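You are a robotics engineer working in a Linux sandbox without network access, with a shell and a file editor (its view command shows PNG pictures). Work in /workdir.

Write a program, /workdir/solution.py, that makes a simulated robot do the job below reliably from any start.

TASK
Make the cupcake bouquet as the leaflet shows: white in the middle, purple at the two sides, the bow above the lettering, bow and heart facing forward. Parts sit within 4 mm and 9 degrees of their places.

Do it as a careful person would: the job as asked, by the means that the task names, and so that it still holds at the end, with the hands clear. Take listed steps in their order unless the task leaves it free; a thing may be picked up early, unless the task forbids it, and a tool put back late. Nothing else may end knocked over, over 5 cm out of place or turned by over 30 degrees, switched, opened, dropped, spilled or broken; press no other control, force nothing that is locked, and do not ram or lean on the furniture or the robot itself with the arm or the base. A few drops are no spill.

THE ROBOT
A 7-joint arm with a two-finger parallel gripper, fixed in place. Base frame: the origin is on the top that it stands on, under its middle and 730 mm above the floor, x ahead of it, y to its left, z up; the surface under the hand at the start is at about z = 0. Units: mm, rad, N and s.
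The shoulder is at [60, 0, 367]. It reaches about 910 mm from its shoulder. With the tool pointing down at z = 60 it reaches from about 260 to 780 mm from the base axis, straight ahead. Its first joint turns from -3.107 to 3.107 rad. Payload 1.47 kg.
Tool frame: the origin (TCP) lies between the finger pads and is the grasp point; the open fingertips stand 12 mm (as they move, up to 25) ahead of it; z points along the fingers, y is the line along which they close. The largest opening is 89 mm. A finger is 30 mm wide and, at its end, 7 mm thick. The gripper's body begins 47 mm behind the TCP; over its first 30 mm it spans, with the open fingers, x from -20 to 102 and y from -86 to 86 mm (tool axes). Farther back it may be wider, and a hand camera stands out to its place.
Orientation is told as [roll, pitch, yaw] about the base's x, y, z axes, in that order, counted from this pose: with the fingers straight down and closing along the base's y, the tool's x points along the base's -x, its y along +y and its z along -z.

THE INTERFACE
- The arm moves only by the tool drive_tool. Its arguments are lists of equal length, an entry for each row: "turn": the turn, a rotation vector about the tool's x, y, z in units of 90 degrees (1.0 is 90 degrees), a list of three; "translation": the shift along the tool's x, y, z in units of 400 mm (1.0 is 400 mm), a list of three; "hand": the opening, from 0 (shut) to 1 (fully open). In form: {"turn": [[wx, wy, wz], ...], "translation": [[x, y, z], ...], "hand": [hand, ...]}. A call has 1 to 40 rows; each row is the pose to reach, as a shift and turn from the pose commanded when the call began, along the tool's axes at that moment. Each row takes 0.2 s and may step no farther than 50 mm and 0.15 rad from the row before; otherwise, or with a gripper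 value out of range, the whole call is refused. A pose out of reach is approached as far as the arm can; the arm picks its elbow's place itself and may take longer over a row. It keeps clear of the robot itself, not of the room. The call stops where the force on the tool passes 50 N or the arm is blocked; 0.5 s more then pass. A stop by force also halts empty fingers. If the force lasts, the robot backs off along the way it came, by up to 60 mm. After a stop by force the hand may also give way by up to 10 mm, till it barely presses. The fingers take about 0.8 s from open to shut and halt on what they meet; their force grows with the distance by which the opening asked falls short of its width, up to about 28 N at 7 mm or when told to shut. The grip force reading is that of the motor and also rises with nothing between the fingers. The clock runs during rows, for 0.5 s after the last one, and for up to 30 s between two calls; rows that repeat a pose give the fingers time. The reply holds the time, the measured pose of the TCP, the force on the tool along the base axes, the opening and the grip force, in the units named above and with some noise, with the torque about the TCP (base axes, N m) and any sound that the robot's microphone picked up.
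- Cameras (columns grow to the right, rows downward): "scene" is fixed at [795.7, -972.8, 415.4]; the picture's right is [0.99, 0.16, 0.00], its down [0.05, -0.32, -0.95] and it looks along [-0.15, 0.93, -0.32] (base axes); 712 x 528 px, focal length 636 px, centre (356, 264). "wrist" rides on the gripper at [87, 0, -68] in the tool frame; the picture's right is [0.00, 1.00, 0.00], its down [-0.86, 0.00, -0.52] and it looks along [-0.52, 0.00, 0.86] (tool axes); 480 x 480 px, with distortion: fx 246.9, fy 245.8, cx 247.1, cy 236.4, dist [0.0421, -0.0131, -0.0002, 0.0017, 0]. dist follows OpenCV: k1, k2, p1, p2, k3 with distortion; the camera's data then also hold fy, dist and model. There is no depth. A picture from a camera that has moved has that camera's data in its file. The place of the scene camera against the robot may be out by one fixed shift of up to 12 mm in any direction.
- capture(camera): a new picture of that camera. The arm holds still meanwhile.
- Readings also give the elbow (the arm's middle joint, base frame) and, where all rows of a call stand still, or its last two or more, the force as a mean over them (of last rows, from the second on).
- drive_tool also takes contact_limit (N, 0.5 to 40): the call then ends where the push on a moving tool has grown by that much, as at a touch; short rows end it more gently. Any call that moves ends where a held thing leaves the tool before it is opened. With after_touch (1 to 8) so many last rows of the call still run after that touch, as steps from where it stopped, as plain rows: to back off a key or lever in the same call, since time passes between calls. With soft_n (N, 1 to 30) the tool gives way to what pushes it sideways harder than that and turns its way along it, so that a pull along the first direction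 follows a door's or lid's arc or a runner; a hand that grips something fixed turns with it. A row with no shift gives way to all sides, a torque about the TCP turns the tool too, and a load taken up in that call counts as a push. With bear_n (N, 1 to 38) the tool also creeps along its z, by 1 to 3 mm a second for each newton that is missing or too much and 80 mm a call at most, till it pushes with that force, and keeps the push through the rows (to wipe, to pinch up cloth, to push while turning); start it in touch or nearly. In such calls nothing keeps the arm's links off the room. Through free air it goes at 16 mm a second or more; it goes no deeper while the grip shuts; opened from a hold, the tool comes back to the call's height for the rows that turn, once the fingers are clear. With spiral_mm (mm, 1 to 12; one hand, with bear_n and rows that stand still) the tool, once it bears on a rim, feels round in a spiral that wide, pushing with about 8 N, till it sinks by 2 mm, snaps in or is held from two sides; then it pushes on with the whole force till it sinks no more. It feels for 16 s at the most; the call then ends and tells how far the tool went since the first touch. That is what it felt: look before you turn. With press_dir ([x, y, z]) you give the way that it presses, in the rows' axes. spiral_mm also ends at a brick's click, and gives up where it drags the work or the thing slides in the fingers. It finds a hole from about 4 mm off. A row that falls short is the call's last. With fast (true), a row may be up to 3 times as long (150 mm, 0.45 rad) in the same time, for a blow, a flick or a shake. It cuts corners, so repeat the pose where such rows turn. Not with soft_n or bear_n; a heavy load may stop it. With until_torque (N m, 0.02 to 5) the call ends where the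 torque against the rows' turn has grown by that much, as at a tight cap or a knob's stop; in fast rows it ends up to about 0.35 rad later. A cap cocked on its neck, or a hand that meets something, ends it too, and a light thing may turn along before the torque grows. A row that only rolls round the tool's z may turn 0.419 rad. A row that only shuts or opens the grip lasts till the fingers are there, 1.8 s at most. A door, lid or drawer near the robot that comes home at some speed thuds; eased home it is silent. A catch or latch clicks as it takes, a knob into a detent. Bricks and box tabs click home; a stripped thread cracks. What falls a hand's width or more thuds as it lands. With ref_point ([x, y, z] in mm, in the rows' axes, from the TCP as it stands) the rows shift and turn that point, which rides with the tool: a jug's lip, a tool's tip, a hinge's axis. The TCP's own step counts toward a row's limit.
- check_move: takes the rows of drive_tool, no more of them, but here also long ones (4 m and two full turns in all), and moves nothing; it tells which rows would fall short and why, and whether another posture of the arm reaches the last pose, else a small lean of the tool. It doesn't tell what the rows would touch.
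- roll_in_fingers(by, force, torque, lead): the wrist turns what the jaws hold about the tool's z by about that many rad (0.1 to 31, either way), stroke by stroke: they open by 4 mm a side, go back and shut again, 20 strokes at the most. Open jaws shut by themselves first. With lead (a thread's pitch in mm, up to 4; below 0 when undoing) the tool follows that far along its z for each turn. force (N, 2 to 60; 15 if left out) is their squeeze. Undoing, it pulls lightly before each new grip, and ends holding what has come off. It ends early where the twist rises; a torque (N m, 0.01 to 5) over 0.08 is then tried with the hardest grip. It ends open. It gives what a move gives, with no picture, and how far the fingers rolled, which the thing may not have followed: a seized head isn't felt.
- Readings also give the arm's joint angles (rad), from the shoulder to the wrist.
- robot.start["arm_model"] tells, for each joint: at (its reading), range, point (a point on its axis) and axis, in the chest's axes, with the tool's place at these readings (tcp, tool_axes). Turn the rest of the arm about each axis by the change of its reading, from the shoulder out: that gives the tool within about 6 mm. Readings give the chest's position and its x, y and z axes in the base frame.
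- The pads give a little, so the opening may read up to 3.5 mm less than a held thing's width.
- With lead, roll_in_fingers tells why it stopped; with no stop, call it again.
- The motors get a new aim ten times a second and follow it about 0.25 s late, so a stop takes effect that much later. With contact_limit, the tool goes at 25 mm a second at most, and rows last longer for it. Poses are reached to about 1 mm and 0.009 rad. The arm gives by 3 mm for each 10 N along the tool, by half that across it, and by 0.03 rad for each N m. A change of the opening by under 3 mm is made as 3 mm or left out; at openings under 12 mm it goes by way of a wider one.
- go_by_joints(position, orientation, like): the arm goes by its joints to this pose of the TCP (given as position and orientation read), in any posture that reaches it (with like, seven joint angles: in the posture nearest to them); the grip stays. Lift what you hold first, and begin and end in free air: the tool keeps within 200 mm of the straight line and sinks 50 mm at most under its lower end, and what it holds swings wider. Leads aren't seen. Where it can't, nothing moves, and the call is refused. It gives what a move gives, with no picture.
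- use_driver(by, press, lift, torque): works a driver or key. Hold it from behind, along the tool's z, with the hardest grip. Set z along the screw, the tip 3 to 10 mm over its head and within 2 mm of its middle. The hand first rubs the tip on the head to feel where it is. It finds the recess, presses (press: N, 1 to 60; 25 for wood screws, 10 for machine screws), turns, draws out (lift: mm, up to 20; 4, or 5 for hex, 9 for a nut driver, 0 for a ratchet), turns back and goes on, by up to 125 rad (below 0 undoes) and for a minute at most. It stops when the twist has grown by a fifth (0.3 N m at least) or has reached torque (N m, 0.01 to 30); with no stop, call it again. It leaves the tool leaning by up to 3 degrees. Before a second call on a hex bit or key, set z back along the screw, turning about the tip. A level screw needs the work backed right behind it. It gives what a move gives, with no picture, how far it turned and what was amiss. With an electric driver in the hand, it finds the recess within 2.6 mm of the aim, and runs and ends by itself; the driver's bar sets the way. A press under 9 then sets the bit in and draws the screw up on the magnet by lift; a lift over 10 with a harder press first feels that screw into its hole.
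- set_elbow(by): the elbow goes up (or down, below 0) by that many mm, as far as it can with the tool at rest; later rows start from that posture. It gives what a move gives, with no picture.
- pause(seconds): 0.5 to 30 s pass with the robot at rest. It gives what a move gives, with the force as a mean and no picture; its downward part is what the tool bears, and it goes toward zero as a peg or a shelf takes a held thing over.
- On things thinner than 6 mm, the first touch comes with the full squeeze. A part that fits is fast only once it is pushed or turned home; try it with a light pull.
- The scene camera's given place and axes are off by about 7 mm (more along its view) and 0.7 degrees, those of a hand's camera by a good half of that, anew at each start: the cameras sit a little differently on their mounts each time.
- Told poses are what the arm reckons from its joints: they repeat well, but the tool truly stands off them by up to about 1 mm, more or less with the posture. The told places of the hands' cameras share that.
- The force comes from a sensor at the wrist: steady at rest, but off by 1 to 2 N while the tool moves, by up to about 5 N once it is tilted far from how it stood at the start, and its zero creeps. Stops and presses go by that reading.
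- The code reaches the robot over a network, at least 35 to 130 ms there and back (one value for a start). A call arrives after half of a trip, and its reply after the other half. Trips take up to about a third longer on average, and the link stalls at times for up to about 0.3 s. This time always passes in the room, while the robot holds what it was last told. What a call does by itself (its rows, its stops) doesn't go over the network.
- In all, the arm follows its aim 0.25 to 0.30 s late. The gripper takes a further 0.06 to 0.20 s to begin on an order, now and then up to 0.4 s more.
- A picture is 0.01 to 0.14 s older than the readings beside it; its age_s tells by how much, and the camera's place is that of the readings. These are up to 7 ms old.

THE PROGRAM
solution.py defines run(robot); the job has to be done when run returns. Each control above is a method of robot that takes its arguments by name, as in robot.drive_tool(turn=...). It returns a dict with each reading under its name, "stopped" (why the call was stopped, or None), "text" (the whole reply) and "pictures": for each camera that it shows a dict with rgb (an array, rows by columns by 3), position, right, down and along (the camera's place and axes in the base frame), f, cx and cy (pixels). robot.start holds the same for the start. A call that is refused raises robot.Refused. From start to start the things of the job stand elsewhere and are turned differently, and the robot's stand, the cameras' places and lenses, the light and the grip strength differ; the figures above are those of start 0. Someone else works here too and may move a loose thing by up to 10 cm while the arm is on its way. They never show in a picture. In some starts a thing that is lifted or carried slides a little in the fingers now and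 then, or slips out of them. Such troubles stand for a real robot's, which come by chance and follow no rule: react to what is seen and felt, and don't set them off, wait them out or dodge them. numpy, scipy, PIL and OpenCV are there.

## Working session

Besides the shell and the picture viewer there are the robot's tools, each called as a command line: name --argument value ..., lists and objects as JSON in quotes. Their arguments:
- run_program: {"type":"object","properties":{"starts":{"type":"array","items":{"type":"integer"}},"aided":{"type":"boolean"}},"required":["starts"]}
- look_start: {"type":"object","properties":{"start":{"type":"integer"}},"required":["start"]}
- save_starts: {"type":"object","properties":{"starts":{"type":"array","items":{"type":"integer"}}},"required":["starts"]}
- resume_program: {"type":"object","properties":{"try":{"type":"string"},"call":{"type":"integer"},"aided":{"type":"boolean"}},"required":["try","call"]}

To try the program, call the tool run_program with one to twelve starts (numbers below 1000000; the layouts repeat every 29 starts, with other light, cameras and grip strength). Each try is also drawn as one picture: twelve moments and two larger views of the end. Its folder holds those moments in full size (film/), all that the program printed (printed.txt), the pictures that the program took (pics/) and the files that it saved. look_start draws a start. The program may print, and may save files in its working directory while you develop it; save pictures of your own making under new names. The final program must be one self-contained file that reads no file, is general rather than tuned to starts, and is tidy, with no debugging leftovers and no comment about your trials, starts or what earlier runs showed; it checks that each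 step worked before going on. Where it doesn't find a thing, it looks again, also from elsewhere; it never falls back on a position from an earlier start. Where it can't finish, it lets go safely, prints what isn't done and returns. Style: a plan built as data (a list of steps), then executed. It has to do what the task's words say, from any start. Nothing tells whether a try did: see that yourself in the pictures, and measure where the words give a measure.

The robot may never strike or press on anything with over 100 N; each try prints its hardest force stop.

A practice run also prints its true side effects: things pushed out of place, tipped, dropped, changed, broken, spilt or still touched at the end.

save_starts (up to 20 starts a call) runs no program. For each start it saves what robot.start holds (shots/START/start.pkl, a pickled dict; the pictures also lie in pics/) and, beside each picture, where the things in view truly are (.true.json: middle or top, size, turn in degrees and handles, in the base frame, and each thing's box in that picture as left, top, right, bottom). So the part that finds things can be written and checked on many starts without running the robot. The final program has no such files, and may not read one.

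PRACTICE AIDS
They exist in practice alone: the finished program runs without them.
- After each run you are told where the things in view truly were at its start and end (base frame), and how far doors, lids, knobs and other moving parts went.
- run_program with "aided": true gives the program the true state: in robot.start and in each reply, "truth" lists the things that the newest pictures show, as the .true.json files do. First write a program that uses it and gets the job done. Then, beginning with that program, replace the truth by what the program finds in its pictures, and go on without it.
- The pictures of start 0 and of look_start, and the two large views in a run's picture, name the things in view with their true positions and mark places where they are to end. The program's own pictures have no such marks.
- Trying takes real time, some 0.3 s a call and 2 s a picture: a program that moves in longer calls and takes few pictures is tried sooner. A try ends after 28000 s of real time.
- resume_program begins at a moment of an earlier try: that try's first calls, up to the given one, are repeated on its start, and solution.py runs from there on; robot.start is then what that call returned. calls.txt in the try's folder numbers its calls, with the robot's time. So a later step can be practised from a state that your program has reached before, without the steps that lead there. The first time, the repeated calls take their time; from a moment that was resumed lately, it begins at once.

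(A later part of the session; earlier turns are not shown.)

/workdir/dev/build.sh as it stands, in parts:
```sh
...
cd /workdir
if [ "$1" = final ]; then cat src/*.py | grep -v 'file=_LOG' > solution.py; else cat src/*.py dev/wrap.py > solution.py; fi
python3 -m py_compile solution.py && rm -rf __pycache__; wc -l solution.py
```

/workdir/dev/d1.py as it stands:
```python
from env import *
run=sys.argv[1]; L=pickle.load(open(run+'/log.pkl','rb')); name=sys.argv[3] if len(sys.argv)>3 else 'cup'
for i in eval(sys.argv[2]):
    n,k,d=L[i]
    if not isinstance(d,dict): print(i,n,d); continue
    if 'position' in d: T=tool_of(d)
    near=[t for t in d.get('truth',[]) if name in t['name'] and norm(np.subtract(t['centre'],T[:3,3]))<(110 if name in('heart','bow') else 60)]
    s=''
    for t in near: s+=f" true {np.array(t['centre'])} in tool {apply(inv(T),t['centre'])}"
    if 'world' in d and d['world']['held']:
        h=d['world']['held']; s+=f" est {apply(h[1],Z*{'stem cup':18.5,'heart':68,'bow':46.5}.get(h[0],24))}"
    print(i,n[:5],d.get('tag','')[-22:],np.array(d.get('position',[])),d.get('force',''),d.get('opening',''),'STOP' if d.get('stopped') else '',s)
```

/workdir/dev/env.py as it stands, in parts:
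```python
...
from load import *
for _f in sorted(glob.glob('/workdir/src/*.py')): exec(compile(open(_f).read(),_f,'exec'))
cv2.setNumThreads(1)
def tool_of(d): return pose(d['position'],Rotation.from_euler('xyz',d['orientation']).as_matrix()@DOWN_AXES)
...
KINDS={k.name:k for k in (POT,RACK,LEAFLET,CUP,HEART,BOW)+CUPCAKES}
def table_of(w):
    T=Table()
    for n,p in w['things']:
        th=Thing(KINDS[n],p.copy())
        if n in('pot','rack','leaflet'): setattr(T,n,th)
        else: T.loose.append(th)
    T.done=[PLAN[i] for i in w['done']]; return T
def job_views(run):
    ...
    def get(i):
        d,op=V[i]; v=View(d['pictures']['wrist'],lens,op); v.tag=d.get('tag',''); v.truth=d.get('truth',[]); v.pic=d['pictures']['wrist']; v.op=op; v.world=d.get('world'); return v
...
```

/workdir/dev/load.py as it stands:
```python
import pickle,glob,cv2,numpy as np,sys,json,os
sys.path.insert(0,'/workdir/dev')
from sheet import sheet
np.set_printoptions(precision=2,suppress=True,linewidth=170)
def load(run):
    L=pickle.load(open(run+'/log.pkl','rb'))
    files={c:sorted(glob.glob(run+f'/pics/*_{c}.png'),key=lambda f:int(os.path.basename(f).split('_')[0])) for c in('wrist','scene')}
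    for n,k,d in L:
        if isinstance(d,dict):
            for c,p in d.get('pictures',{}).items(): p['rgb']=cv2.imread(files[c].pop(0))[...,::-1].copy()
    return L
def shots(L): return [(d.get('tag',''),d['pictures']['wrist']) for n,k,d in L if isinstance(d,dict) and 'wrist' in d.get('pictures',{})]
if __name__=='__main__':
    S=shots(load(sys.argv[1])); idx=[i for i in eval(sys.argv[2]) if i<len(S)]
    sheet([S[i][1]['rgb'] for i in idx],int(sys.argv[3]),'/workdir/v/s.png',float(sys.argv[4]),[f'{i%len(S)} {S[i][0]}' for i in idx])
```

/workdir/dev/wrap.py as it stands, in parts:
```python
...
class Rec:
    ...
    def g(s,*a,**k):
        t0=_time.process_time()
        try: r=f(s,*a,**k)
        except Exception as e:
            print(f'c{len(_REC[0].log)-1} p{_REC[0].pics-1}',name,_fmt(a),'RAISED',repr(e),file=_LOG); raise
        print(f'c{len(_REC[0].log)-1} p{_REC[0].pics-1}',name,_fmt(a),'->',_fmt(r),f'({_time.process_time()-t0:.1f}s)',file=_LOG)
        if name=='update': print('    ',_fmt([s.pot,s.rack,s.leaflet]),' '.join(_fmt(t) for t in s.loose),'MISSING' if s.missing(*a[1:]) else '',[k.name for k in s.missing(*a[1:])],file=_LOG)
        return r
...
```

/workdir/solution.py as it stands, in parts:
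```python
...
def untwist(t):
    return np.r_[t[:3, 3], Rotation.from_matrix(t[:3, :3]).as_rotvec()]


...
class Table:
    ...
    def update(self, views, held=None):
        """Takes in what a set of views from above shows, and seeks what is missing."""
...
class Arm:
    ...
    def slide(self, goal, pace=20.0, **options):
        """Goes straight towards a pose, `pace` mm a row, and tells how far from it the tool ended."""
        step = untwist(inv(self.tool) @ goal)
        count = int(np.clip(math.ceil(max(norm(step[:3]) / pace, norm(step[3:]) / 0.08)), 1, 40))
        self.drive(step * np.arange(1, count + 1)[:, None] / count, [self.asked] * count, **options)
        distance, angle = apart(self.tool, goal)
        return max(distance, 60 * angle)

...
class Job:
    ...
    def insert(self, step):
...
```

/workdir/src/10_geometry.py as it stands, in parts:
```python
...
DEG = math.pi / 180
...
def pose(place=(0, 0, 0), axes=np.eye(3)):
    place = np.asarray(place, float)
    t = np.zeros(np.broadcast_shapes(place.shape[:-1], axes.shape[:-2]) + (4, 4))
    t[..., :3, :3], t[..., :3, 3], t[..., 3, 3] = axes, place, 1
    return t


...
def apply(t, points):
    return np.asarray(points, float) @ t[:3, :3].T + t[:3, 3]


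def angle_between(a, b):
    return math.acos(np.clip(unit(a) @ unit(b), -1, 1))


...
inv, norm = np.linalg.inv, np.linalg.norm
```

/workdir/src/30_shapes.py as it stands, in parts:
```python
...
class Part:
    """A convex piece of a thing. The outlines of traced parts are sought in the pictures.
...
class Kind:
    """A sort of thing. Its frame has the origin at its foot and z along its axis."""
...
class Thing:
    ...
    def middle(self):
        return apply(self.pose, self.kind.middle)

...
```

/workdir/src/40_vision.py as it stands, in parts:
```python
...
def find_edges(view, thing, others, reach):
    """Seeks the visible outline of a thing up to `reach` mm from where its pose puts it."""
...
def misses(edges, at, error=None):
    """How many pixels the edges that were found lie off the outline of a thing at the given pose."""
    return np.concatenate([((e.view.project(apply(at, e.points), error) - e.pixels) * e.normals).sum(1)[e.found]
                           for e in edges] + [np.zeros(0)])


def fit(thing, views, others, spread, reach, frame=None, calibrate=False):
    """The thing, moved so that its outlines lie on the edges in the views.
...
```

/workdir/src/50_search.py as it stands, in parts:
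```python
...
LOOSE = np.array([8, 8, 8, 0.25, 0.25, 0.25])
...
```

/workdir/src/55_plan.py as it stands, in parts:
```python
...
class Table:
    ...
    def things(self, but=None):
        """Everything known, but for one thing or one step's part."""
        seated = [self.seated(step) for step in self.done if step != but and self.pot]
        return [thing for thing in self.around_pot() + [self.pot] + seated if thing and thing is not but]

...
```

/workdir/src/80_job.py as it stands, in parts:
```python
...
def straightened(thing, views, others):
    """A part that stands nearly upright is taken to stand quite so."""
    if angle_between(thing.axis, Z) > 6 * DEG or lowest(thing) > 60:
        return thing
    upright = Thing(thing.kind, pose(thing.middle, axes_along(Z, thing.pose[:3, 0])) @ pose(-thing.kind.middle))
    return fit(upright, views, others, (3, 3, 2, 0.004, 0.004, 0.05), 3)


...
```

```bash
cd /workdir && python3 dev/d1.py runs/011_start11 "list(range(122,152))" | cut -c1-200; grep -A12 "^c12[2-9] " runs/011_start11/dev.txt | cut -c1-150 | head -30
```

```text
122 drive ute/attempt/take/slide [657.5 -56.7  78.3] [-0.3, -0.4, 0.3] 65.7  
123 drive ute/attempt/take/slide [646.2 -35.4  37.8] [-0.8, -0.5, 0.4] 65.7   true [638. -21.  20.] in tool [-5.56  0.56 23.67]
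124 captu execute/attempt/take []     true [638. -21.  20.] in tool [-5.56  0.56 23.67]
125 drive ute/attempt/take/slide [647.7 -35.7  38.8] [-0.5, -0.2, 0.0] 65.7   true [638. -21.  20.] in tool [-5.99  1.6  25.  ]
126 drive cute/attempt/take/grip [647.8 -35.8  39. ] [-0.6, -0.3, 0.3] 47.9   true [639. -20.  20.] in tool [-6.26  0.27 25.47]
127 drive pt/take/withdraw/slide [647.4 -35.7  88.4] [-0.6, 0.0, 0.2] 47.9   true [639. -20.  69.] in tool [-5.8   0.04 25.69]
128 captu empt/take/measure_held []     true [639. -20.  70.] in tool [-6.29 -0.02 24.82] est [-4.85 -0.   25.32]
129 go_by r_over/go/travel/swing [647.4 -36.2 147.8] [-0.5, -0.1, -0.1] 47.9   true [639. -21. 129.] in tool [-5.73  0.27 24.94]
130 go_by r_over/go/travel/swing [424.5  20.1 187.6] [-0.5, 0.1, 0.3] 47.9   true [421.  13. 162.] in tool [-6.52 -0.08 25.99]
131 captu pt/insert/measure_held []     true [421.  13. 162.] in tool [-6.52 -0.08 25.99] est [-4.85 -0.   25.32]
132 drive e/attempt/insert/slide [429.1   4.5 150.5] [0.2, -0.5, 0.2] 47.9   true [426.  -2. 125.] in tool [-6.53  0.4  25.68]
133 captu pt/insert/measure_held []     true [426.  -2. 125.] in tool [-6.53  0.4  25.68] est [-4.85 -0.   25.32]
134 drive e/attempt/insert/slide [430.2   2.4 144.9] [0.0, 0.0, -0.1] 47.9   true [427.  -5. 120.] in tool [-6.81 -0.37 25.27]
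135 drive e/attempt/insert/slide [429.6  -3.8 130.8] [-2.3, 1.7, -0.5] 47.9 STOP  true [426. -11. 106.] in tool [-6.43 -0.5  25.26]
136 drive e/attempt/insert/slide [430.1   3.7 151.5] [-0.3, -0.6, 0.1] 47.9   true [427.  -3. 126.] in tool [-6.51  0.25 25.73]
137 captu pt/insert/measure_held []     true [427.  -3. 126.] in tool [-6.51  0.25 25.73] est [-4.85 -0.   25.32]
138 drive e/attempt/insert/slide [428.1   1.1 146.3] [-0.2, -0.4, -0.1] 47.9   true [425.  -6. 121.] in tool [-6.75 -0.13 25.58]
139 drive e/attempt/insert/slide [430.1  -5.1 129.1] [-0.2, 2.2, -1.9] 47.9 STOP  true [427. -12. 104.] in tool [-6.86 -0.   25.3 ]
140 drive e/attempt/insert/slide [429.2   3.4 151.7] [-0.3, 0.1, -0.1] 47.9   true [426.  -4. 126.] in tool [-6.82 -0.07 26.06]
141 captu pt/insert/measure_held []     true [426.  -4. 126.] in tool [-6.82 -0.07 26.06] est [-4.85 -0.   25.32]
142 drive e/attempt/insert/slide [431.3   0.7 146.1] [-0.6, -0.1, 0.2] 47.9   true [428.  -6. 121.] in tool [-6.51  0.09 25.37]
143 drive e/attempt/insert/slide [429.8  -1.  138.8] [-1.9, 0.8, -1.6] 47.9 STOP  true [426.  -8. 114.] in tool [-6.37 -0.45 25.25]
144 drive e/attempt/insert/slide [430.1   4.1 151.9] [-0.2, -0.2, 0.0] 47.9   true [427.  -3. 127.] in tool [-6.43 -0.11 25.27]
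145 captu pt/insert/measure_held []     true [427.  -3. 127.] in tool [-6.43 -0.11 25.27] est [-4.85 -0.   25.32]
146 drive e/attempt/insert/slide [431.6   3.3 145.2] [-0.6, -0.5, 0.0] 47.9   true [428.  -3. 120.] in tool [-5.99  0.22 25.53]
147 drive e/attempt/insert/slide [430.7   2.  141. ] [-0.6, -0.2, 0.4] 47.9 STOP  true [427.  -5. 116.] in tool [-6.27 -0.43 25.46]
148 drive e/attempt/insert/slide [429.7   4.2 151.6] [-0.9, -0.6, 0.3] 47.9   true [426.  -3. 127.] in tool [-6.23 -0.49 25.13]
149 captu pt/insert/measure_held []     true [426.  -3. 126.] in tool [-6.43 -0.2  26.07] est [-4.85 -0.   25.32]
150 drive e/attempt/insert/slide [428.9   3.5 144.3] [-0.3, -0.1, -0.1] 47.9   true [425.  -3. 119.] in tool [-5.89 -0.02 25.75]
151 drive e/attempt/insert/slide [429.4   0.6 139.6] [-0.2, -0.5, 0.3] 47.9 STOP  true [426.  -6. 114.] in tool [-6.4   0.25 25.87]
c124 p44 sight [<stem cup [643.4 -28.6  24.2] t59.8> [V V V V V]] -> 0.80 (0.1s)
   held 0.72 47.9 [-3.79  0.1   2.46 -0.03 -4.69 -0.02]
c128 p45 measure_held [] -> V (0.0s)
c128 p45 take [<stem cup [643.4 -28.6  24.2] t59.8> [[[50 0 28.20 [6] [52 42]] A A]]] -> None (0.5s)
   held 0.72 47.9 [-1.77  0.18  0.86 -0.09 -1.07 -0.05]
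c131 p46 measure_held [] -> V (0.0s)
   pot 0.67 [ 0.35 -0.28  0.06  0.02 -0.01 -0.16]
c131 p46 locate_seat [stem cup@front left [V]] -> T[429.6 -20.7  81.9] (0.0s)
   held 0.75 47.9 [-1.52  0.18  0.75 -0.12 -0.45 -0.06]
c133 p47 measure_held [] -> V (0.0s)
   pot 0.68 [ 0.23 -0.14  0.03  0.02 -0.   -0.15]
c133 p47 locate_seat [stem cup@front left [V V]] -> T[429.8 -20.7  81.8] (0.1s)
135 STOP execute/attempt/insert/slide stopped in row 8: the force on the tool changed by as much as was asked; the commanded pose now lies on the row'
   held 0.72 47.9 [-1.82  0.19  0.92 -0.08 -0.46 -0.05]
c137 p48 measure_held [] -> V (0.0s)
   pot 0.67 [ 0.24 -0.26  0.31  0.05 -0.01 -0.24]
```

```bash
cd /workdir && cat > dev/h2.py <<'E'
from env import *
from scipy.optimize import least_squares
CZ={'stem cup':18.5,'heart':68,'bow':46.5}
for run in sorted(glob.glob('runs/011*')):
    G=job_views(run); last=None
    for i,tag in G.all.items():
        if not tag.endswith('take/measure_held'): continue
        v=G(i); name,hp=v.world['held']; K=KINDS[name]
        tr=min(v.truth,key=lambda t:norm(np.subtract(t['centre'],v.tool[:3,3]))); c=Z*CZ.get(name,24)
        out=f"{i} {name[:6]} op {v.op} nom-true {apply(hp,c)-apply(inv(v.tool),tr['centre'])} tilt {angle_between((v.tool@hp)[:3,2],Z)/DEG-tr['tilt']:.1f} |"
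        best=[]
        for sx in (1,1.02,1.04):
          for sy in (1,.97,.95,.93,.91,.89):
            S=np.diag([sx,sy,1,1]); M=pose(apply(hp,K.middle)); 
            t=Thing(K,v.tool@hp); A=inv(hp)@M@S@inv(M)@hp
            K2=Kind(name,[Part(apply(A,p.points),p.colour,facing=p.facing) for p in K.parts],K.middle[2])
            f=fit(Thing(K2,t.pose),[v],[],np.array([2, 0.4, 2, 0.01, 0.05, 0.01]),4,v.tool)
            e=find_edges(v,f,[],2); m=misses([e],f.pose)
            best.append((np.mean(np.minimum(np.abs(m),1.5)),sx,sy,apply(inv(v.tool)@f.pose,c)-apply(inv(v.tool),tr['centre']),angle_between(f.axis,Z)/DEG-tr['tilt']))
        b=min(best,key=lambda b:b[0]); print(out,f'{b[0]:.2f}',*b[1:4],f'{b[4]:.1f} | rigid {best[0][0]:.2f}',best[0][3])
E
python3 dev/h2.py
```

```text
42 stem c op 47.9 nom-true [ 0.14 -0.3  -0.41] tilt 0.3 | 0.27 1.04 0.97 [-0.83 -0.25  0.87] 1.0 | rigid 0.42 [-0.97 -0.25  0.91]
63 stem c op 47.9 nom-true [ 0.41  0.14 -0.2 ] tilt 0.4 | 0.28 1.04 0.97 [-1.52  0.15  1.03] 0.8 | rigid 0.45 [-1.32  0.15  0.76]
83 stem c op 47.9 nom-true [ 1.45 -0.18  0.85] tilt 0.2 | 0.27 1.04 1 [-2.54 -0.13  3.1 ] 0.2 | rigid 0.32 [-1.8  -0.16  2.36]
103 stem c op 48.5 nom-true [ 1.94  0.24 -0.64] tilt 0.1 | 0.32 1.02 0.95 [0.25 0.19 0.13] 0.2 | rigid 0.38 [ 0.79  0.16 -0.3 ]
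128 stem c op 47.9 nom-true [ 2.81 -0.33  0.11] tilt -1.4 | 0.35 1.02 1 [-2.26 -0.22  2.66] 2.8 | rigid 0.38 [-1.67 -0.23  2.14]
193 stem c op 47.9 nom-true [ 0.5  -0.13  0.18] tilt 1.6 | 0.28 1 0.93 [-0.27 -0.25  1.03] 0.2 | rigid 0.38 [-0.53 -0.35  1.25]
217 stem c op 48.5 nom-true [-0.98  0.04  0.11] tilt 0.9 | 0.25 1 0.93 [-1.88  0.18  2.25] -0.1 | rigid 0.43 [-2.5   0.24  2.8 ]
247 purple op 42.9 nom-true [ 2.83 -0.28  0.62] tilt 1.9 | 0.42 1 0.89 [ 0.9  -0.17  0.91] 4.1 | rigid 0.78 [ 0.07 -0.13  1.78]
271 purple op 43.2 nom-true [ 1.69 -0.52 -0.95] tilt -0.7 | 0.53 1 0.89 [-0.94 -0.28  2.65] 1.9 | rigid 0.73 [-0.94 -0.57  2.77]
300 pink c op 42.2 nom-true [ 0.51 -0.21  0.53] tilt 0.3 | 0.53 1.04 0.89 [-3.09 -0.16  2.64] 2.0 | rigid 0.67 [-1.41 -0.3   1.51]
41 stem c op 47.6 nom-true [ 0.27 -1.11  0.03] tilt 0.3 | 0.22 1.02 0.97 [-0.68 -0.88  1.27] 0.7 | rigid 0.39 [-0.85 -0.93  1.38]
61 stem c op 48.8 nom-true [-1.46 -1.51 -0.07] tilt 0.5 | 0.33 1 0.97 [-0.97 -1.32  0.84] 0.6 | rigid 0.38 [-1.51 -1.32  1.33]
94 stem c op 48.8 nom-true [ 1.02 -0.69 -0.4 ] tilt -0.8 | 0.34 1.02 0.95 [ 1.55 -0.45 -0.34] 0.6 | rigid 0.53 [-0.87 -0.47  1.33]
113 stem c op 48.0 nom-true [ 0.47 -1.08 -0.28] tilt 0.4 | 0.24 1.04 0.97 [-0.46 -0.9   0.44] 1.1 | rigid 0.43 [-0.59 -0.9   0.41]
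132 stem c op 47.2 nom-true [-1.8  -0.09 -0.09] tilt 0.1 | 0.50 1.02 1 [-3.51  0.12  3.08] 0.1 | rigid 0.52 [-3.07  0.11  2.62]
151 stem c op 48.4 nom-true [ 0.33 -1.11  1.02] tilt -0.4 | 0.29 1.04 0.97 [-0.2  -1.01  1.47] 0.2 | rigid 0.47 [-1.67 -0.86  2.19]
```

```bash
cd /workdir && cat > dev/h3.py <<'E'
from env import *
CZ={'stem cup':18.5,'heart':68,'bow':46.5}
for run in sorted(glob.glob('runs/'+sys.argv[1]+'*')):
    G=job_views(run); ids=list(G.all); print(run,G.lens.error*[1,1,1,57,57,57,100,1,1])
    for n,i in enumerate(ids):
        if not G.all[i].endswith('take/measure_held'): continue
        v=G(i); name,hp=v.world['held']; K=KINDS[name]; c=Z*CZ.get(name,24)
        a,b=G(ids[n-2]),G(ids[n-1]); T=table_of(b.world); t=min(T.loose,key=lambda t:norm(t.middle-b.tool[:3,3]))
        tr=lambda v:np.array(min(v.truth,key=lambda t:norm(np.subtract(t['centre'],v.tool[:3,3])))['centre'])
        R=b.tool[:3,:3]; O=T.things(but=t)
        f=fit(t,[a,b],O,LOOSE/2,6); g=straightened(f,[a,b],O); h=straightened(f,[b],O)
        gt=tool_of(G.L[i-2][2]); after=min(G.L[i-2][2]['truth'],key=lambda t:norm(np.subtract(t['centre'],gt[:3,3])))['centre']
        print(i,name[:6],'1view',(apply(t.pose,c)-tr(b))@R,'2view',(apply(g.pose,c)-tr(b))@R,'last',(apply(h.pose,c)-tr(b))@R,'moved',(after-tr(b))@R,'held err',apply(inv(gt)@g.pose,c)-apply(inv(v.tool),tr(v)))
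E
python3 dev/h3.py 011
```

```text
runs/011_start11 [-2.19 -5.48  1.38 -0.03  0.53 -0.12 -0.24 -0.16 -0.03]
42 stem c 1view [ 0.39 -0.12  0.12] 2view [ 0.1  -0.16  0.58] last [ 0.17 -0.19  0.55] moved [0. 0. 0.] held err [ 0.85  0.27 -0.25]
63 stem c 1view [ 0.74  0.09 -0.28] 2view [0.36 0.13 0.77] last [0.69 0.12 0.58] moved [0. 0. 0.] held err [0.18 0.29 0.06]
83 stem c 1view [0.98 0.04 0.47] 2view [0.55 0.15 1.2 ] last [0.83 0.19 1.04] moved [ 0.23 -0.97 -0.  ] held err [1.51 0.66 0.83]
103 stem c 1view [0.95 0.43 0.02] 2view [0.52 0.32 1.02] last [1.02 0.24 0.68] moved [0. 0. 0.] held err [1.41 0.49 0.15]
128 stem c 1view [ 1.01 -0.93  0.57] 2view [ 0.88 -0.81  0.5 ] last [ 0.88 -0.81  0.5 ] moved [-0.26 -1.37  0.23] held err [2.53 0.51 0.54]
193 stem c 1view [ 0.07 -0.34 -0.03] 2view [ 0.27 -0.08 -0.14] last [ 0.27 -0.08 -0.14] moved [0. 0. 0.] held err [ 1.26 -0.79  0.46]
217 stem c 1view [-0.78 -0.27  0.84] 2view [-2.    0.42  2.44] last [-2.    0.42  2.44] moved [0. 0. 0.] held err [-1.56  0.23  2.07]
247 purple 1view [ 1.64 -0.85 -0.92] 2view [ 0.25 -0.99  0.75] last [ 0.25 -0.99  0.75] moved [-0.32 -0.94  0.07] held err [ 0.99 -0.16  1.23]
271 purple 1view [-0.83 -1.16  0.82] 2view [-1.   -0.89  1.26] last [-1.92 -0.75  2.24] moved [-0.19 -1.4   0.04] held err [0.94 0.31 0.79]
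300 pink c 1view [-0.62 -0.91  0.76] 2view [-0.99 -0.24  1.06] last [-3.25  0.28  2.23] moved [0. 0. 0.] held err [-0.23 -0.35  0.8 ]
runs/011_start20 [ 0.32  2.85  7.03 -0.25  0.06  0.1  -0.2  -0.67 -0.77]
41 stem c 1view [-0.16 -0.43  0.16] 2view [-0.42 -0.66  0.76] last [-0.31 -0.73  0.69] moved [0. 0. 0.] held err [-0.07 -0.99  0.37]
61 stem c 1view [-0.53 -2.04  0.49] 2view [-1.   -1.82  1.37] last [ 0.28 -1.35  0.36] moved [ 0.7  -1.23  0.  ] held err [-1.15 -1.64  0.69]
94 stem c 1view [-0.25 -1.03  0.33] 2view [-0.38 -0.71  0.5 ] last [-0.37 -0.56  0.48] moved [0. 0. 0.] held err [ 0.72 -1.55 -0.02]
113 stem c 1view [ 0.41 -1.04 -0.67] 2view [ 0.14 -1.11  1.09] last [ 0.56 -1.06  0.85] moved [ 0.32 -0.95 -0.  ] held err [ 0.39 -0.52  0.01]
132 stem c 1view [-0.86  0.09  1.15] 2view [-0.69 -0.02  0.86] last [-0.68 -0.07  0.84] moved [0. 0. 0.] held err [-1.38 -0.13  0.76]
151 stem c 1view [ 0.71 -0.78 -0.36] 2view [-0.   -0.75  0.88] last [-0.05 -0.75  1.  ] moved [0. 0. 0.] held err [ 0.14 -0.77  0.68]
```

```bash
cd /workdir && python3 dev/d1.py runs/011_start20 "list(range(43,51))+list(range(66,82))" | cut -c1-150; python3 - <<'E'
import sys; sys.path.insert(0,'dev')
from env import *
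L=pickle.load(open('runs/011_start20/log.pkl','rb')); H=tool_of(L[48][2])
src=''.join(open(f).read() for f in sorted(glob.glob('src/*.py')))
open('solution.py','w').write(src+f'''
np.set_printoptions(precision=1,suppress=True,linewidth=170)
def run(robot):
    out=open('dev.txt','w',buffering=1)
    arm=Arm(robot); H=np.array({H.tolist()}); last={{}}
    n0=arm.note
    def note(r): last.update(r); n0(r)
    arm.note=note
    def st():
        T=last['truth']; pot=[t for t in T if 'pot' in t['name']][0]; cup=min(T,key=lambda t:norm(np.subtract(t['centre'],arm.tool[:3,3])))
        return f"rel {{untwist(inv(H)@arm.tool)/[1,1,1,DEG,DEG,DEG]}} F {{np.array(last['force'])@arm.tool[:3,:3]}} pot {{pot['centre'][:2]}} {{pot['yaw']}} cup {{apply(inv(arm.tool),cup['centre'])}} {{cup['tilt']}} t {{last['time_s']}} {{(last['stopped'] or '')[:60]}}"
    for mode in ('c4','soft','c9'):
        for off in ((0,0),(1,0),(-1,0),(0,1),(0,-1),(2,0),(-2,0),(0,2),(0,-2)):
            G=H@pose((*off,0))
            arm.slide(G@pose(-24*Z),pace=5); arm.slide(G@pose(-24*Z),pace=5); a=untwist(inv(H)@arm.tool)[:2]
            if mode=='c4': arm.slide(G,pace=2.5,contact_limit=4)
            if mode=='c9': arm.slide(G,pace=2.5,contact_limit=9)
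            if mode=='soft': arm.slide(G,pace=1.5,contact_limit=9,soft_n=1.5)
            print(mode,off,a,st(),file=out)
            arm.slide(arm.tool@pose((-26-untwist(inv(H)@arm.tool)[2])*Z),pace=5)
''')
E
```

```text
43 go_by r_over/go/travel/swing [ 292.5 -405.9  187.5] [0.3, 0.3, -0.1] 47.6   true [ 303. -407.  163.] in tool [ 0.02  0.32 26.68]
44 captu pt/insert/measure_held []     true [ 303. -407.  163.] in tool [ 0.02  0.32 26.68] est [ 0.    0.   26.62]
45 drive e/attempt/insert/slide [ 308.7 -409.   149.4] [0.3, 0.0, 0.0] 47.2   true [ 319. -410.  125.] in tool [-0.13  0.55 26.5 ]
46 captu pt/insert/measure_held []     true [ 319. -410.  125.] in tool [-0.13  0.55 26.5 ] est [ 0.    0.   26.62]
47 drive e/attempt/insert/slide [ 311.1 -408.5  145.8] [0.2, 0.3, 0.0] 47.2   true [ 322. -410.  121.] in tool [ 0.03 -0.04 27.13]
48 drive e/attempt/insert/slide [ 320.  -409.6  123.8] [0.0, 0.1, 0.7] 47.2 STOP  true [ 331. -411.   99.] in tool [ 0.2   0.07 27.17]
49 drive pt/insert/release/grip [ 320.  -409.5  123.7] [0.2, 0.3, 0.2] 58.8   true [ 331. -411.   99.] in tool [ 0.3   0.02 27.08]
50 drive /insert/withdraw/slide [ 291.8 -406.2  188.1] [0.2, 0.1, -0.1] 58.8  
66 captu pt/insert/measure_held []     est [ 0.    0.   26.62]
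67 drive e/attempt/insert/slide [ 345.7 -486.4  144.8] [-0.2, 0.0, 0.0] 48.8   true [ 353. -479.  120.] in tool [ 1.6   0.14 26.84]
68 drive e/attempt/insert/slide [ 347.1 -484.2  137.8] [-0.5, 1.0, -0.3] 48.8 STOP  true [ 354. -477.  114.] in tool [ 1.61  0.38 25.75]
69 drive e/attempt/insert/slide [ 344.5 -488.8  150. ] [0.1, 0.2, -0.1] 48.8   true [ 352. -481.  126.] in tool [ 1.34 -0.36 26.29]
70 captu pt/insert/measure_held []     true [ 352. -482.  126.] in tool [ 2.1   0.2  25.96] est [ 0.    0.   26.62]
71 drive e/attempt/insert/slide [ 348.3 -488.9  145.6] [0.0, -0.1, -0.1] 48.8   true [ 355. -482.  121.] in tool [ 1.58  0.73 26.36]
72 drive e/attempt/insert/slide [ 349.5 -486.9  141.9] [-0.2, 0.3, 0.6] 48.8 STOP  true [ 356. -480.  118.] in tool [ 1.38  0.6  25.67]
73 drive e/attempt/insert/slide [ 344.9 -489.   149.7] [0.1, 0.1, -0.4] 48.8   true [ 352. -482.  125.] in tool [ 1.79  0.71 26.57]
74 captu pt/insert/measure_held []     true [ 352. -482.  125.] in tool [ 1.79  0.71 26.57] est [ 0.    0.   26.62]
75 drive e/attempt/insert/slide [ 346.6 -486.   145.4] [-0.1, -0.2, 0.0] 48.8   true [ 354. -479.  121.] in tool [ 1.88  0.14 26.37]
76 drive e/attempt/insert/slide [ 348.2 -484.7  140.5] [-0.8, 0.0, 0.1] 48.8 STOP  true [ 355. -478.  116.] in tool [ 1.74  0.76 26.23]
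77 drive e/attempt/insert/slide [ 344.3 -489.1  150.5] [0.1, 0.1, -0.1] 48.8   true [ 351. -482.  126.] in tool [ 1.43  0.86 26.32]
78 captu pt/insert/measure_held []     true [ 352. -482.  126.] in tool [ 2.07  0.14 26.56] est [ 0.    0.   26.62]
79 drive e/attempt/insert/slide [ 345.4 -486.5  144.9] [0.1, 0.1, 0.0] 48.8   true [ 352. -479.  120.] in tool [ 1.11  0.82 26.79]
80 drive e/attempt/insert/slide [ 350.5 -478.5  123.6] [-0.4, -0.5, 0.8] 48.8   true [ 357. -471.   99.] in tool [ 1.04  0.56 26.5 ]
81 drive pt/insert/release/grip [ 350.2 -477.9  122.6] [0.0, 0.0, 0.0] 59.2   true [ 357. -472.   99.] in tool [ 2.34  0.85 25.14]
```

resume_program --try "011_start20" --call 47 --aided true

```text
start 20: the program ran to its end; ended at 254 s after 108 calls; force stops 0; side effects: none; picture: runs/012_start20/film.png
truly, at the start (base frame, mm): bouquet pot middle [397.0, -415.0, 59.0], turned 174.0 degrees; green stem cup middle [706.0, -145.0, 19.0], turned 74.0 degrees; green stem cup middle [690.0, -281.0, 29.0], turned -180.0 degrees; green stem cup middle [690.0, -355.0, 29.0], turned -180.0 degrees; green stem cup middle [620.0, -281.0, 29.0], turned -180.0 degrees; green stem cup middle [550.0, -281.0, 29.0], turned -180.0 degrees; green stem cup middle [565.0, -448.0, 19.0], turned 165.0 degrees; green stem cup middle [590.0, -545.0, 19.0], turned 88.0 degrees; white rose cupcake middle [125.0, -267.0, 28.0], turned 98.0 degrees; purple rose cupcake middle [124.0, -494.0, 24.0], turned -72.0 degrees; pink rose cupcake middle [194.0, -257.0, 28.0], turned -168.0 degrees; pink rose cupcake middle [-50.0, -343.0, 27.0], turned 100.0 degrees; purple rose cupcake middle [204.0, -330.0, 28.0], turned -74.0 degrees; pink rose cupcake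 middle [55.0, -277.0, 28.0], turned -27.0 degrees; pink rose cupcake middle [221.0, -517.0, 24.0], turned 120.0 degrees; pink bow pick middle [760.0, -355.0, 55.0], turned -180.0 degrees
truly, at the end (base frame, mm): bouquet pot middle [397.0, -415.0, 59.0], turned 174.0 degrees; green stem cup middle [706.0, -145.0, 19.0], turned 74.0 degrees; green stem cup middle [690.0, -281.0, 29.0], turned -180.0 degrees; green stem cup middle [690.0, -355.0, 29.0], turned -180.0 degrees; green stem cup middle [620.0, -281.0, 29.0], turned -180.0 degrees; green stem cup middle [550.0, -281.0, 29.0], turned -180.0 degrees; green stem cup middle [331.0, -411.0, 99.0], turned 110.0 degrees; green stem cup middle [590.0, -545.0, 19.0], turned 88.0 degrees; white rose cupcake middle [125.0, -267.0, 28.0], turned 98.0 degrees; purple rose cupcake middle [124.0, -494.0, 24.0], turned -72.0 degrees; pink rose cupcake middle [194.0, -257.0, 28.0], turned -168.0 degrees; pink rose cupcake middle [-50.0, -343.0, 27.0], turned 100.0 degrees; purple rose cupcake middle [204.0, -330.0, 28.0], turned -74.0 degrees; pink rose cupcake middle [55.0, -277.0, 28.0], turned -27.0 degrees; pink rose cupcake middle [221.0, -517.0, 24.0], turned 120.0 degrees; pink bow pick middle [760.0, -355.0, 55.0], turned -180.0 degrees
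```

```bash
cd /workdir && cat runs/012*/dev.txt
```

```text
c4 (0, 0) [ 0.1 -0.1] rel [-0.6 -0.2  0.6 -0.2  0.3  0.1] F [-0.  -0.3 -0.2] pot [397.0, -415.0] 174.0 cup [ 0.7  0.2 26.5] 22 t 80.8 
c4 (1, 0) [1.4 0.1] rel [ 1.1 -0.1  0.6  0.2 -0.2 -0.2] F [-0.2 -0.2 -0. ] pot [397.0, -415.0] 174.0 cup [-0.8  0.2 26.6] 22 t 86.9 
c4 (-1, 0) [-1.1 -0.3] rel [-1.1 -0.6 -0.2  0.2 -0.2 -0.2] F [-0.1 -0.4 -0.2] pot [397.0, -415.0] 174.0 cup [ 1.4  0.8 27.3] 22 t 93.0 
c4 (0, 1) [-0.4  0.6] rel [ 0.2  0.9 -0.1  0.2 -0.2 -0.2] F [ 0.4 -0.2  0.3] pot [397.0, -415.0] 174.0 cup [ 0.1 -0.8 27.3] 22 t 99.1 
c4 (0, -1) [ 1.  -1.1] rel [-0.4 -0.9 -0.1  0.1  0.1 -0.1] F [-0.  -0.2 -0. ] pot [397.0, -415.0] 174.0 cup [ 0.5  1.  27.2] 22 t 105.2 
c4 (2, 0) [ 2.3 -0.8] rel [ 2.1 -0.1  0.7  0.1  0.1  0. ] F [-0.  -0.4 -0.2] pot [397.0, -415.0] 174.0 cup [-1.9  0.2 26.4] 22 t 111.2 
c4 (-2, 0) [-2.4  0.5] rel [-1.6 -0.7  1.1 -0.3 -0.3  0.2] F [-0.  -0.2 -0.1] pot [397.0, -415.0] 174.0 cup [ 2.   0.6 26.1] 22 t 117.4 
c4 (0, 2) [-0.6  2.4] rel [-0.3  2.4  0.   0.1  0.1  0. ] F [-0.1 -0.3 -0.1] pot [397.0, -415.0] 174.0 cup [ 0.4 -2.3 27.1] 22 t 123.5 
c4 (0, -2) [ 0.5 -2.8] rel [ 0.2 -1.3  0.3 -0.2 -0.1 -0. ] F [-0.1 -0.3  0. ] pot [397.0, -415.0] 174.0 cup [ 0.1  1.3 26.9] 22 t 129.8 
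soft (0, 0) [0.6 0.5] rel [-0.4 -0.5 -0.5 -0.2 -0.1 -0. ] F [-0.  -0.3 -0.3] pot [397.0, -415.0] 174.0 cup [ 0.7  0.5 27.7] 22 t 137.3 
soft (1, 0) [ 0.  -0.5] rel [ 1.5  1.4 -0.2  0.2  0.2 -0.2] F [-0.1 -0.2  0.1] pot [397.0, -415.0] 174.0 cup [-1.4 -1.2 27.3] 22 t 144.6 
soft (-1, 0) [-1.2  0.8] rel [-0.8 -0.7  0.4  0.2  0.2 -0.3] F [ 0.1 -0.1  0.1] pot [397.0, -415.0] 174.0 cup [ 0.9  0.9 26.7] 22 t 152.1 
soft (0, 1) [-0.2  1.2] rel [ 0.   0.  -0.7 -0.1 -0.1  0.3] F [-0.  -0.2 -0. ] pot [397.0, -415.0] 174.0 cup [ 0.2 -0.  27.8] 22 t 159.3 
soft (0, -1) [ 0.6 -1.5] rel [-0.  -0.3  0.3 -0.1 -0.3 -0.1] F [-0.  -0.2 -0. ] pot [397.0, -415.0] 174.0 cup [ 0.4  0.3 26.9] 22 t 166.8 
soft (2, 0) [ 2.8 -0.1] rel [ 1.9  0.3  0.1  0.2  0.1 -0.2] F [-0.2 -0.1 -0.1] pot [397.0, -415.0] 174.0 cup [-1.8 -0.1 27.1] 22 t 174.3 
soft (-2, 0) [-0.9 -0.8] rel [-3.   0.3  0.6  0.1  0.2  0.3] F [ 0.1 -0.1 -0.1] pot [397.0, -415.0] 174.0 cup [ 3.1 -0.2 26.6] 22 t 181.9 
soft (0, 2) [0.2 2.2] rel [ 0.1  2.  -0.1  0.2 -0.  -0.2] F [-0.1  0.  -0. ] pot [397.0, -415.0] 174.0 cup [ 0.1 -1.9 27.3] 22 t 189.4 
soft (0, -2) [ 0.5 -1.1] rel [-0.5 -2.7 -0.2  0.1 -0.1 -0.2] F [ 0.  -0.1 -0.3] pot [397.0, -415.0] 174.0 cup [ 0.8  2.8 27.4] 22 t 196.7 
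c9 (0, 0) [ 0.1 -1.1] rel [-0.2 -0.  -0.6  0.3 -0.2  0.1] F [-0.2  0.2 -0.2] pot [397.0, -415.0] 174.0 cup [ 0.5  0.3 27.8] 22 t 202.9 
c9 (1, 0) [ 1.  -1.2] rel [ 1.4  0.1  0.3  0.3 -0.2  0. ] F [-0.  -0.  -0.1] pot [397.0, -415.0] 174.0 cup [-1.1  0.1 26.9] 22 t 209.0 
c9 (-1, 0) [-1.2  0.8] rel [-1.5 -0.2  0.2  0.3 -0.2  0. ] F [-0.3  0.1 -0.1] pot [397.0, -415.0] 174.0 cup [ 1.8  0.4 27. ] 22 t 215.1 
c9 (0, 1) [0.1 0.6] rel [ 0.5  1.2 -0.3  0.3 -0.2  0. ] F [ 0.1 -0.1 -0. ] pot [397.0, -415.0] 174.0 cup [-0.2 -1.  27.5] 22 t 221.1 
c9 (0, -1) [ 0.4 -1. ] rel [-0.4 -0.8  1.  -0.1  0.  -0.1] F [-0.1  0.1 -0.3] pot [397.0, -415.0] 174.0 cup [ 0.6  0.8 26.1] 22 t 227.2 
c9 (2, 0) [1.3 0.3] rel [ 1.7 -0.4  0.4 -0.1  0.1 -0.1] F [-0.1  0.1  0.1] pot [397.0, -415.0] 174.0 cup [-1.6  0.5 26.7] 22 t 233.3 
c9 (-2, 0) [-1.9  0.2] rel [-2.8 -0.1  0.3 -0.1  0.1 -0.1] F [-0.2 -0.1 -0.4] pot [397.0, -415.0] 174.0 cup [ 3.   0.2 26.9] 22 t 239.4 
c9 (0, 2) [0.2 0.9] rel [-0.3  2.7 -0.3 -0.1  0.2 -0. ] F [-0.2  0.2 -0.2] pot [397.0, -415.0] 174.0 cup [ 0.5 -2.6 27.5] 22 t 245.5 
c9 (0, -2) [ 0.5 -1.8] rel [-0.  -2.   0.4 -0.1  0.2 -0. ] F [-0.2  0.1 -0.1] pot [397.0, -415.0] 174.0 cup [ 0.1  2.1 26.8] 22 t 251.7 
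```

```bash
cd /workdir && sed -i 's/    n0=arm.note/    arm.asked=42; n0=arm.note/' solution.py
```

```text
(no output)
```

resume_program --try "011_start20" --call 47 --aided true

```text
start 20: the program ran to its end; ended at 250 s after 108 calls; force stops 0; side effects: cb cup6 is still touched; picture: runs/013_start20/film.png
truly, at the start (base frame, mm): bouquet pot middle [397.0, -415.0, 59.0], turned 174.0 degrees; green stem cup middle [706.0, -145.0, 19.0], turned 74.0 degrees; green stem cup middle [690.0, -281.0, 29.0], turned -180.0 degrees; green stem cup middle [690.0, -355.0, 29.0], turned -180.0 degrees; green stem cup middle [620.0, -281.0, 29.0], turned -180.0 degrees; green stem cup middle [550.0, -281.0, 29.0], turned -180.0 degrees; green stem cup middle [565.0, -448.0, 19.0], turned 165.0 degrees; green stem cup middle [590.0, -545.0, 19.0], turned 88.0 degrees; white rose cupcake middle [125.0, -267.0, 28.0], turned 98.0 degrees; purple rose cupcake middle [124.0, -494.0, 24.0], turned -72.0 degrees; pink rose cupcake middle [194.0, -257.0, 28.0], turned -168.0 degrees; pink rose cupcake middle [-50.0, -343.0, 27.0], turned 100.0 degrees; purple rose cupcake middle [204.0, -330.0, 28.0], turned -74.0 degrees; pink rose cupcake middle [55.0, -277.0, 28.0], turned -27.0 degrees; pink rose cupcake middle [221.0, -517.0, 24.0], turned 120.0 degrees; pink bow pick middle [760.0, -355.0, 55.0], turned -180.0 degrees
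truly, at the end (base frame, mm): bouquet pot middle [397.0, -415.0, 59.0], turned 173.0 degrees; green stem cup middle [706.0, -145.0, 19.0], turned 74.0 degrees; green stem cup middle [690.0, -281.0, 29.0], turned -180.0 degrees; green stem cup middle [690.0, -355.0, 29.0], turned -180.0 degrees; green stem cup middle [620.0, -281.0, 29.0], turned -180.0 degrees; green stem cup middle [550.0, -281.0, 29.0], turned -180.0 degrees; green stem cup middle [323.0, -410.0, 123.0], turned 112.0 degrees; green stem cup middle [590.0, -545.0, 19.0], turned 88.0 degrees; white rose cupcake middle [125.0, -267.0, 28.0], turned 98.0 degrees; purple rose cupcake middle [124.0, -494.0, 24.0], turned -72.0 degrees; pink rose cupcake middle [194.0, -257.0, 28.0], turned -168.0 degrees; pink rose cupcake middle [-50.0, -343.0, 27.0], turned 100.0 degrees; purple rose cupcake middle [204.0, -330.0, 28.0], turned -74.0 degrees; pink rose cupcake middle [55.0, -277.0, 28.0], turned -27.0 degrees; pink rose cupcake middle [221.0, -517.0, 24.0], turned 120.0 degrees; pink bow pick middle [760.0, -355.0, 55.0], turned -180.0 degrees
```

```bash
cd /workdir && cat runs/013*/dev.txt | sed 's/: the force.*//'
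```

```text
c4 (0, 0) [0.1 0. ] rel [-0.1 -0.3  0.  -0.2  0.2  0.3] F [-0.3 -0.7 -1.1] pot [397.0, -415.0] 174.0 cup [ 0.2  0.3 27.1] 24 t 80.3 
c4 (1, 0) [ 1.3 -0.2] rel [ 0.9 -0.1 -0.4  0.2 -0.   0.3] F [-0.6 -0.3 -0.2] pot [397.0, -415.0] 174.0 cup [ 0.3 -0.3 26.7] 24 t 86.3 
c4 (-1, 0) [-0.8 -0.5] rel [-0.1 -0.3 -0.2 -0.2 -0.1  0.1] F [ 1.3 -0.4 -0.7] pot [397.0, -415.0] 174.0 cup [ 0.4  0.3 27.4] 24 t 93.0 stopped in row 10
c4 (0, 1) [-0.4  0.8] rel [ 0.3  0.7 -0.4  0.1 -0.1 -0. ] F [-0.3 -2.8 -1. ] pot [397.0, -415.0] 174.0 cup [ 0.1  0.3 27.2] 24 t 99.0 
c4 (0, -1) [ 0.9 -1. ] rel [ 0.2 -0.7  0.2 -0.3 -0.2  0. ] F [-0.   0.6 -0.3] pot [397.0, -415.0] 174.0 cup [ 0.1  0.6 27. ] 24 t 105.5 stopped in row 10
c4 (2, 0) [ 2.6 -0.1] rel [  2.2  -0.4 -17.9   0.1   0.1  -0.1] F [-0.6 -0.3 -0.4] pot [397.0, -415.0] 174.0 cup [-0.3 -0.3 26.8] 24 t 110.6 stopped in row 5
c4 (-2, 0) [-2.4  0.6] rel [-0.3 -0.1 -3.5  0.1  0.2 -0.2] F [2.4 0.  0.9] pot [397.0, -415.0] 174.0 cup [-0.4  0.9 27. ] 24 t 116.1 stopped in row 10
c4 (0, 2) [0.9 2.2] rel [ 0.1  0.6 -7.9  0.5 -0.  -0.4] F [-0.1 -2.5  0.9] pot [397.0, -415.0] 174.0 cup [ 0.5  0.4 27. ] 25 t 121.8 stopped in row 9
c4 (0, -2) [-0.2 -1.5] rel [ 0.2 -0.5 -0.   0.   0.1 -0.1] F [-0.8  2.1 -2.7] pot [397.0, -415.0] 174.0 cup [ 0.   0.5 27.2] 24 t 127.8 stopped in row 10
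soft (0, 0) [ 0.6 -0.8] rel [-0.4  0.1 -0.1  0.2  0.  -0.1] F [ 0.3 -1.1 -1.6] pot [397.0, -415.0] 174.0 cup [ 0.6  0.1 27.3] 24 t 135.3 
soft (1, 0) [ 1.1 -0.8] rel [ 0.3 -0.   0.   0.2 -0.   0.3] F [-0.7 -0.9 -0.9] pot [397.0, -415.0] 174.0 cup [-0.1  0.2 27.2] 24 t 142.8 
soft (-1, 0) [-0.5  0.4] rel [-0.2 -0.1 -0.1  0.1  0.  -0.1] F [ 0.7  0.1 -0.7] pot [397.0, -415.0] 174.0 cup [ 0.4  0.2 27.2] 24 t 150.4 stopped in row 17
soft (0, 1) [-0.   1.2] rel [-0.4  0.2 -0.1  0.2  0.1 -0.2] F [ 0.9 -1.9 -0.5] pot [397.0, -415.0] 174.0 cup [ 0.6 -0.1 27.3] 24 t 157.8 
soft (0, -1) [-0.4 -0.7] rel [ 0.2 -0.5 -0.   0.  -0.1 -0.2] F [-1.2  1.7 -1.9] pot [397.0, -415.0] 174.0 cup [ 0.1  0.5 27.2] 24 t 165.4 
soft (2, 0) [ 2.9 -0. ] rel [ 0.4 -0.3 -0.1  0.1 -0.3  0.2] F [ 0.  -0.1 -0.4] pot [397.0, -415.0] 174.0 cup [-0.   0.4 27.2] 24 t 173.0 
soft (-2, 0) [-2.1  0.1] rel [-0.5 -0.1 -0.1 -0.2  0.2  0. ] F [ 0.5 -0.2  0.2] pot [397.0, -415.0] 174.0 cup [ 0.6  0.1 27.2] 24 t 180.3 
soft (0, 2) [-0.5  1.5] rel [-0.1  0.2 -0.3  0.3 -0.2 -0.1] F [-0.6 -0.7 -1.6] pot [397.0, -415.0] 174.0 cup [ 0.4  0.  27.5] 25 t 187.8 
soft (0, -2) [-0.1 -2.1] rel [-0.1 -0.8  0.  -0.3  0.  -0.2] F [-0.3  0.5 -2.2] pot [397.0, -415.0] 174.0 cup [ 0.3  0.7 27.2] 24 t 195.3 
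c9 (0, 0) [0.1 0.4] rel [ 0.1  0.2 -0.8  0.3  0.1  0.2] F [-0.2  0.  -0.2] pot [397.0, -415.0] 174.0 cup [ 0.1 -0.4 27.1] 25 t 201.4 
c9 (1, 0) [ 1.4 -0.3] rel [ 0.6 -0.3 -0.2 -0.1 -0.4  0.3] F [-2.8  0.4 -2. ] pot [397.0, -415.0] 174.0 cup [-0.2  0.3 27.4] 24 t 207.5 
c9 (-1, 0) [-1.2  0.7] rel [-0.5  0.  -0.3 -0.1  0.3 -0.4] F [ 0.3 -0.2 -0.2] pot [397.0, -415.0] 174.0 cup [ 0.6  0.  27.5] 24 t 213.6 
c9 (0, 1) [0.2 0.8] rel [ 0.1  0.3 -0.1  0.1  0.  -0.1] F [-0.4 -1.4 -1.5] pot [397.0, -415.0] 174.0 cup [ 0.2  0.7 26.9] 24 t 219.8 
c9 (0, -1) [ 0.1 -1.3] rel [-0.  -0.4  0.1  0.1  0.2 -0.2] F [-0.9  1.6 -0.5] pot [397.0, -415.0] 174.0 cup [ 0.1  0.5 27.1] 24 t 225.9 
c9 (2, 0) [2.4 0.8] rel [ 0.7 -0.1 -0.2 -0.2 -0.3  0. ] F [-3.4  0.3 -1.7] pot [397.0, -415.0] 174.0 cup [-0.3  0.1 27.3] 24 t 232.0 
c9 (-2, 0) [-2.1 -0.5] rel [-0.7  0.1 -1.  -0.1  0.2  0.1] F [ 2.9 -0.6 -1.1] pot [397.0, -415.0] 174.0 cup [-0.1  0.6 26.8] 24 t 238.1 
c9 (0, 2) [0.1 2.4] rel [-0.6  0.9 -0.3  0.3  0.  -0.6] F [-2.1 -2.9 -2. ] pot [397.0, -415.0] 173.0 cup [-0.1  0.3 27. ] 25 t 244.2 
c9 (0, -2) [-0.1 -2.2] rel [  0.8  -2.3 -18.5  -0.1  -0.1   0.1] F [-0.8  0.9 -0.5] pot [397.0, -415.0] 173.0 cup [ 0.1  0.4 26.8] 24 t 249.3 stopped in row 6
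```

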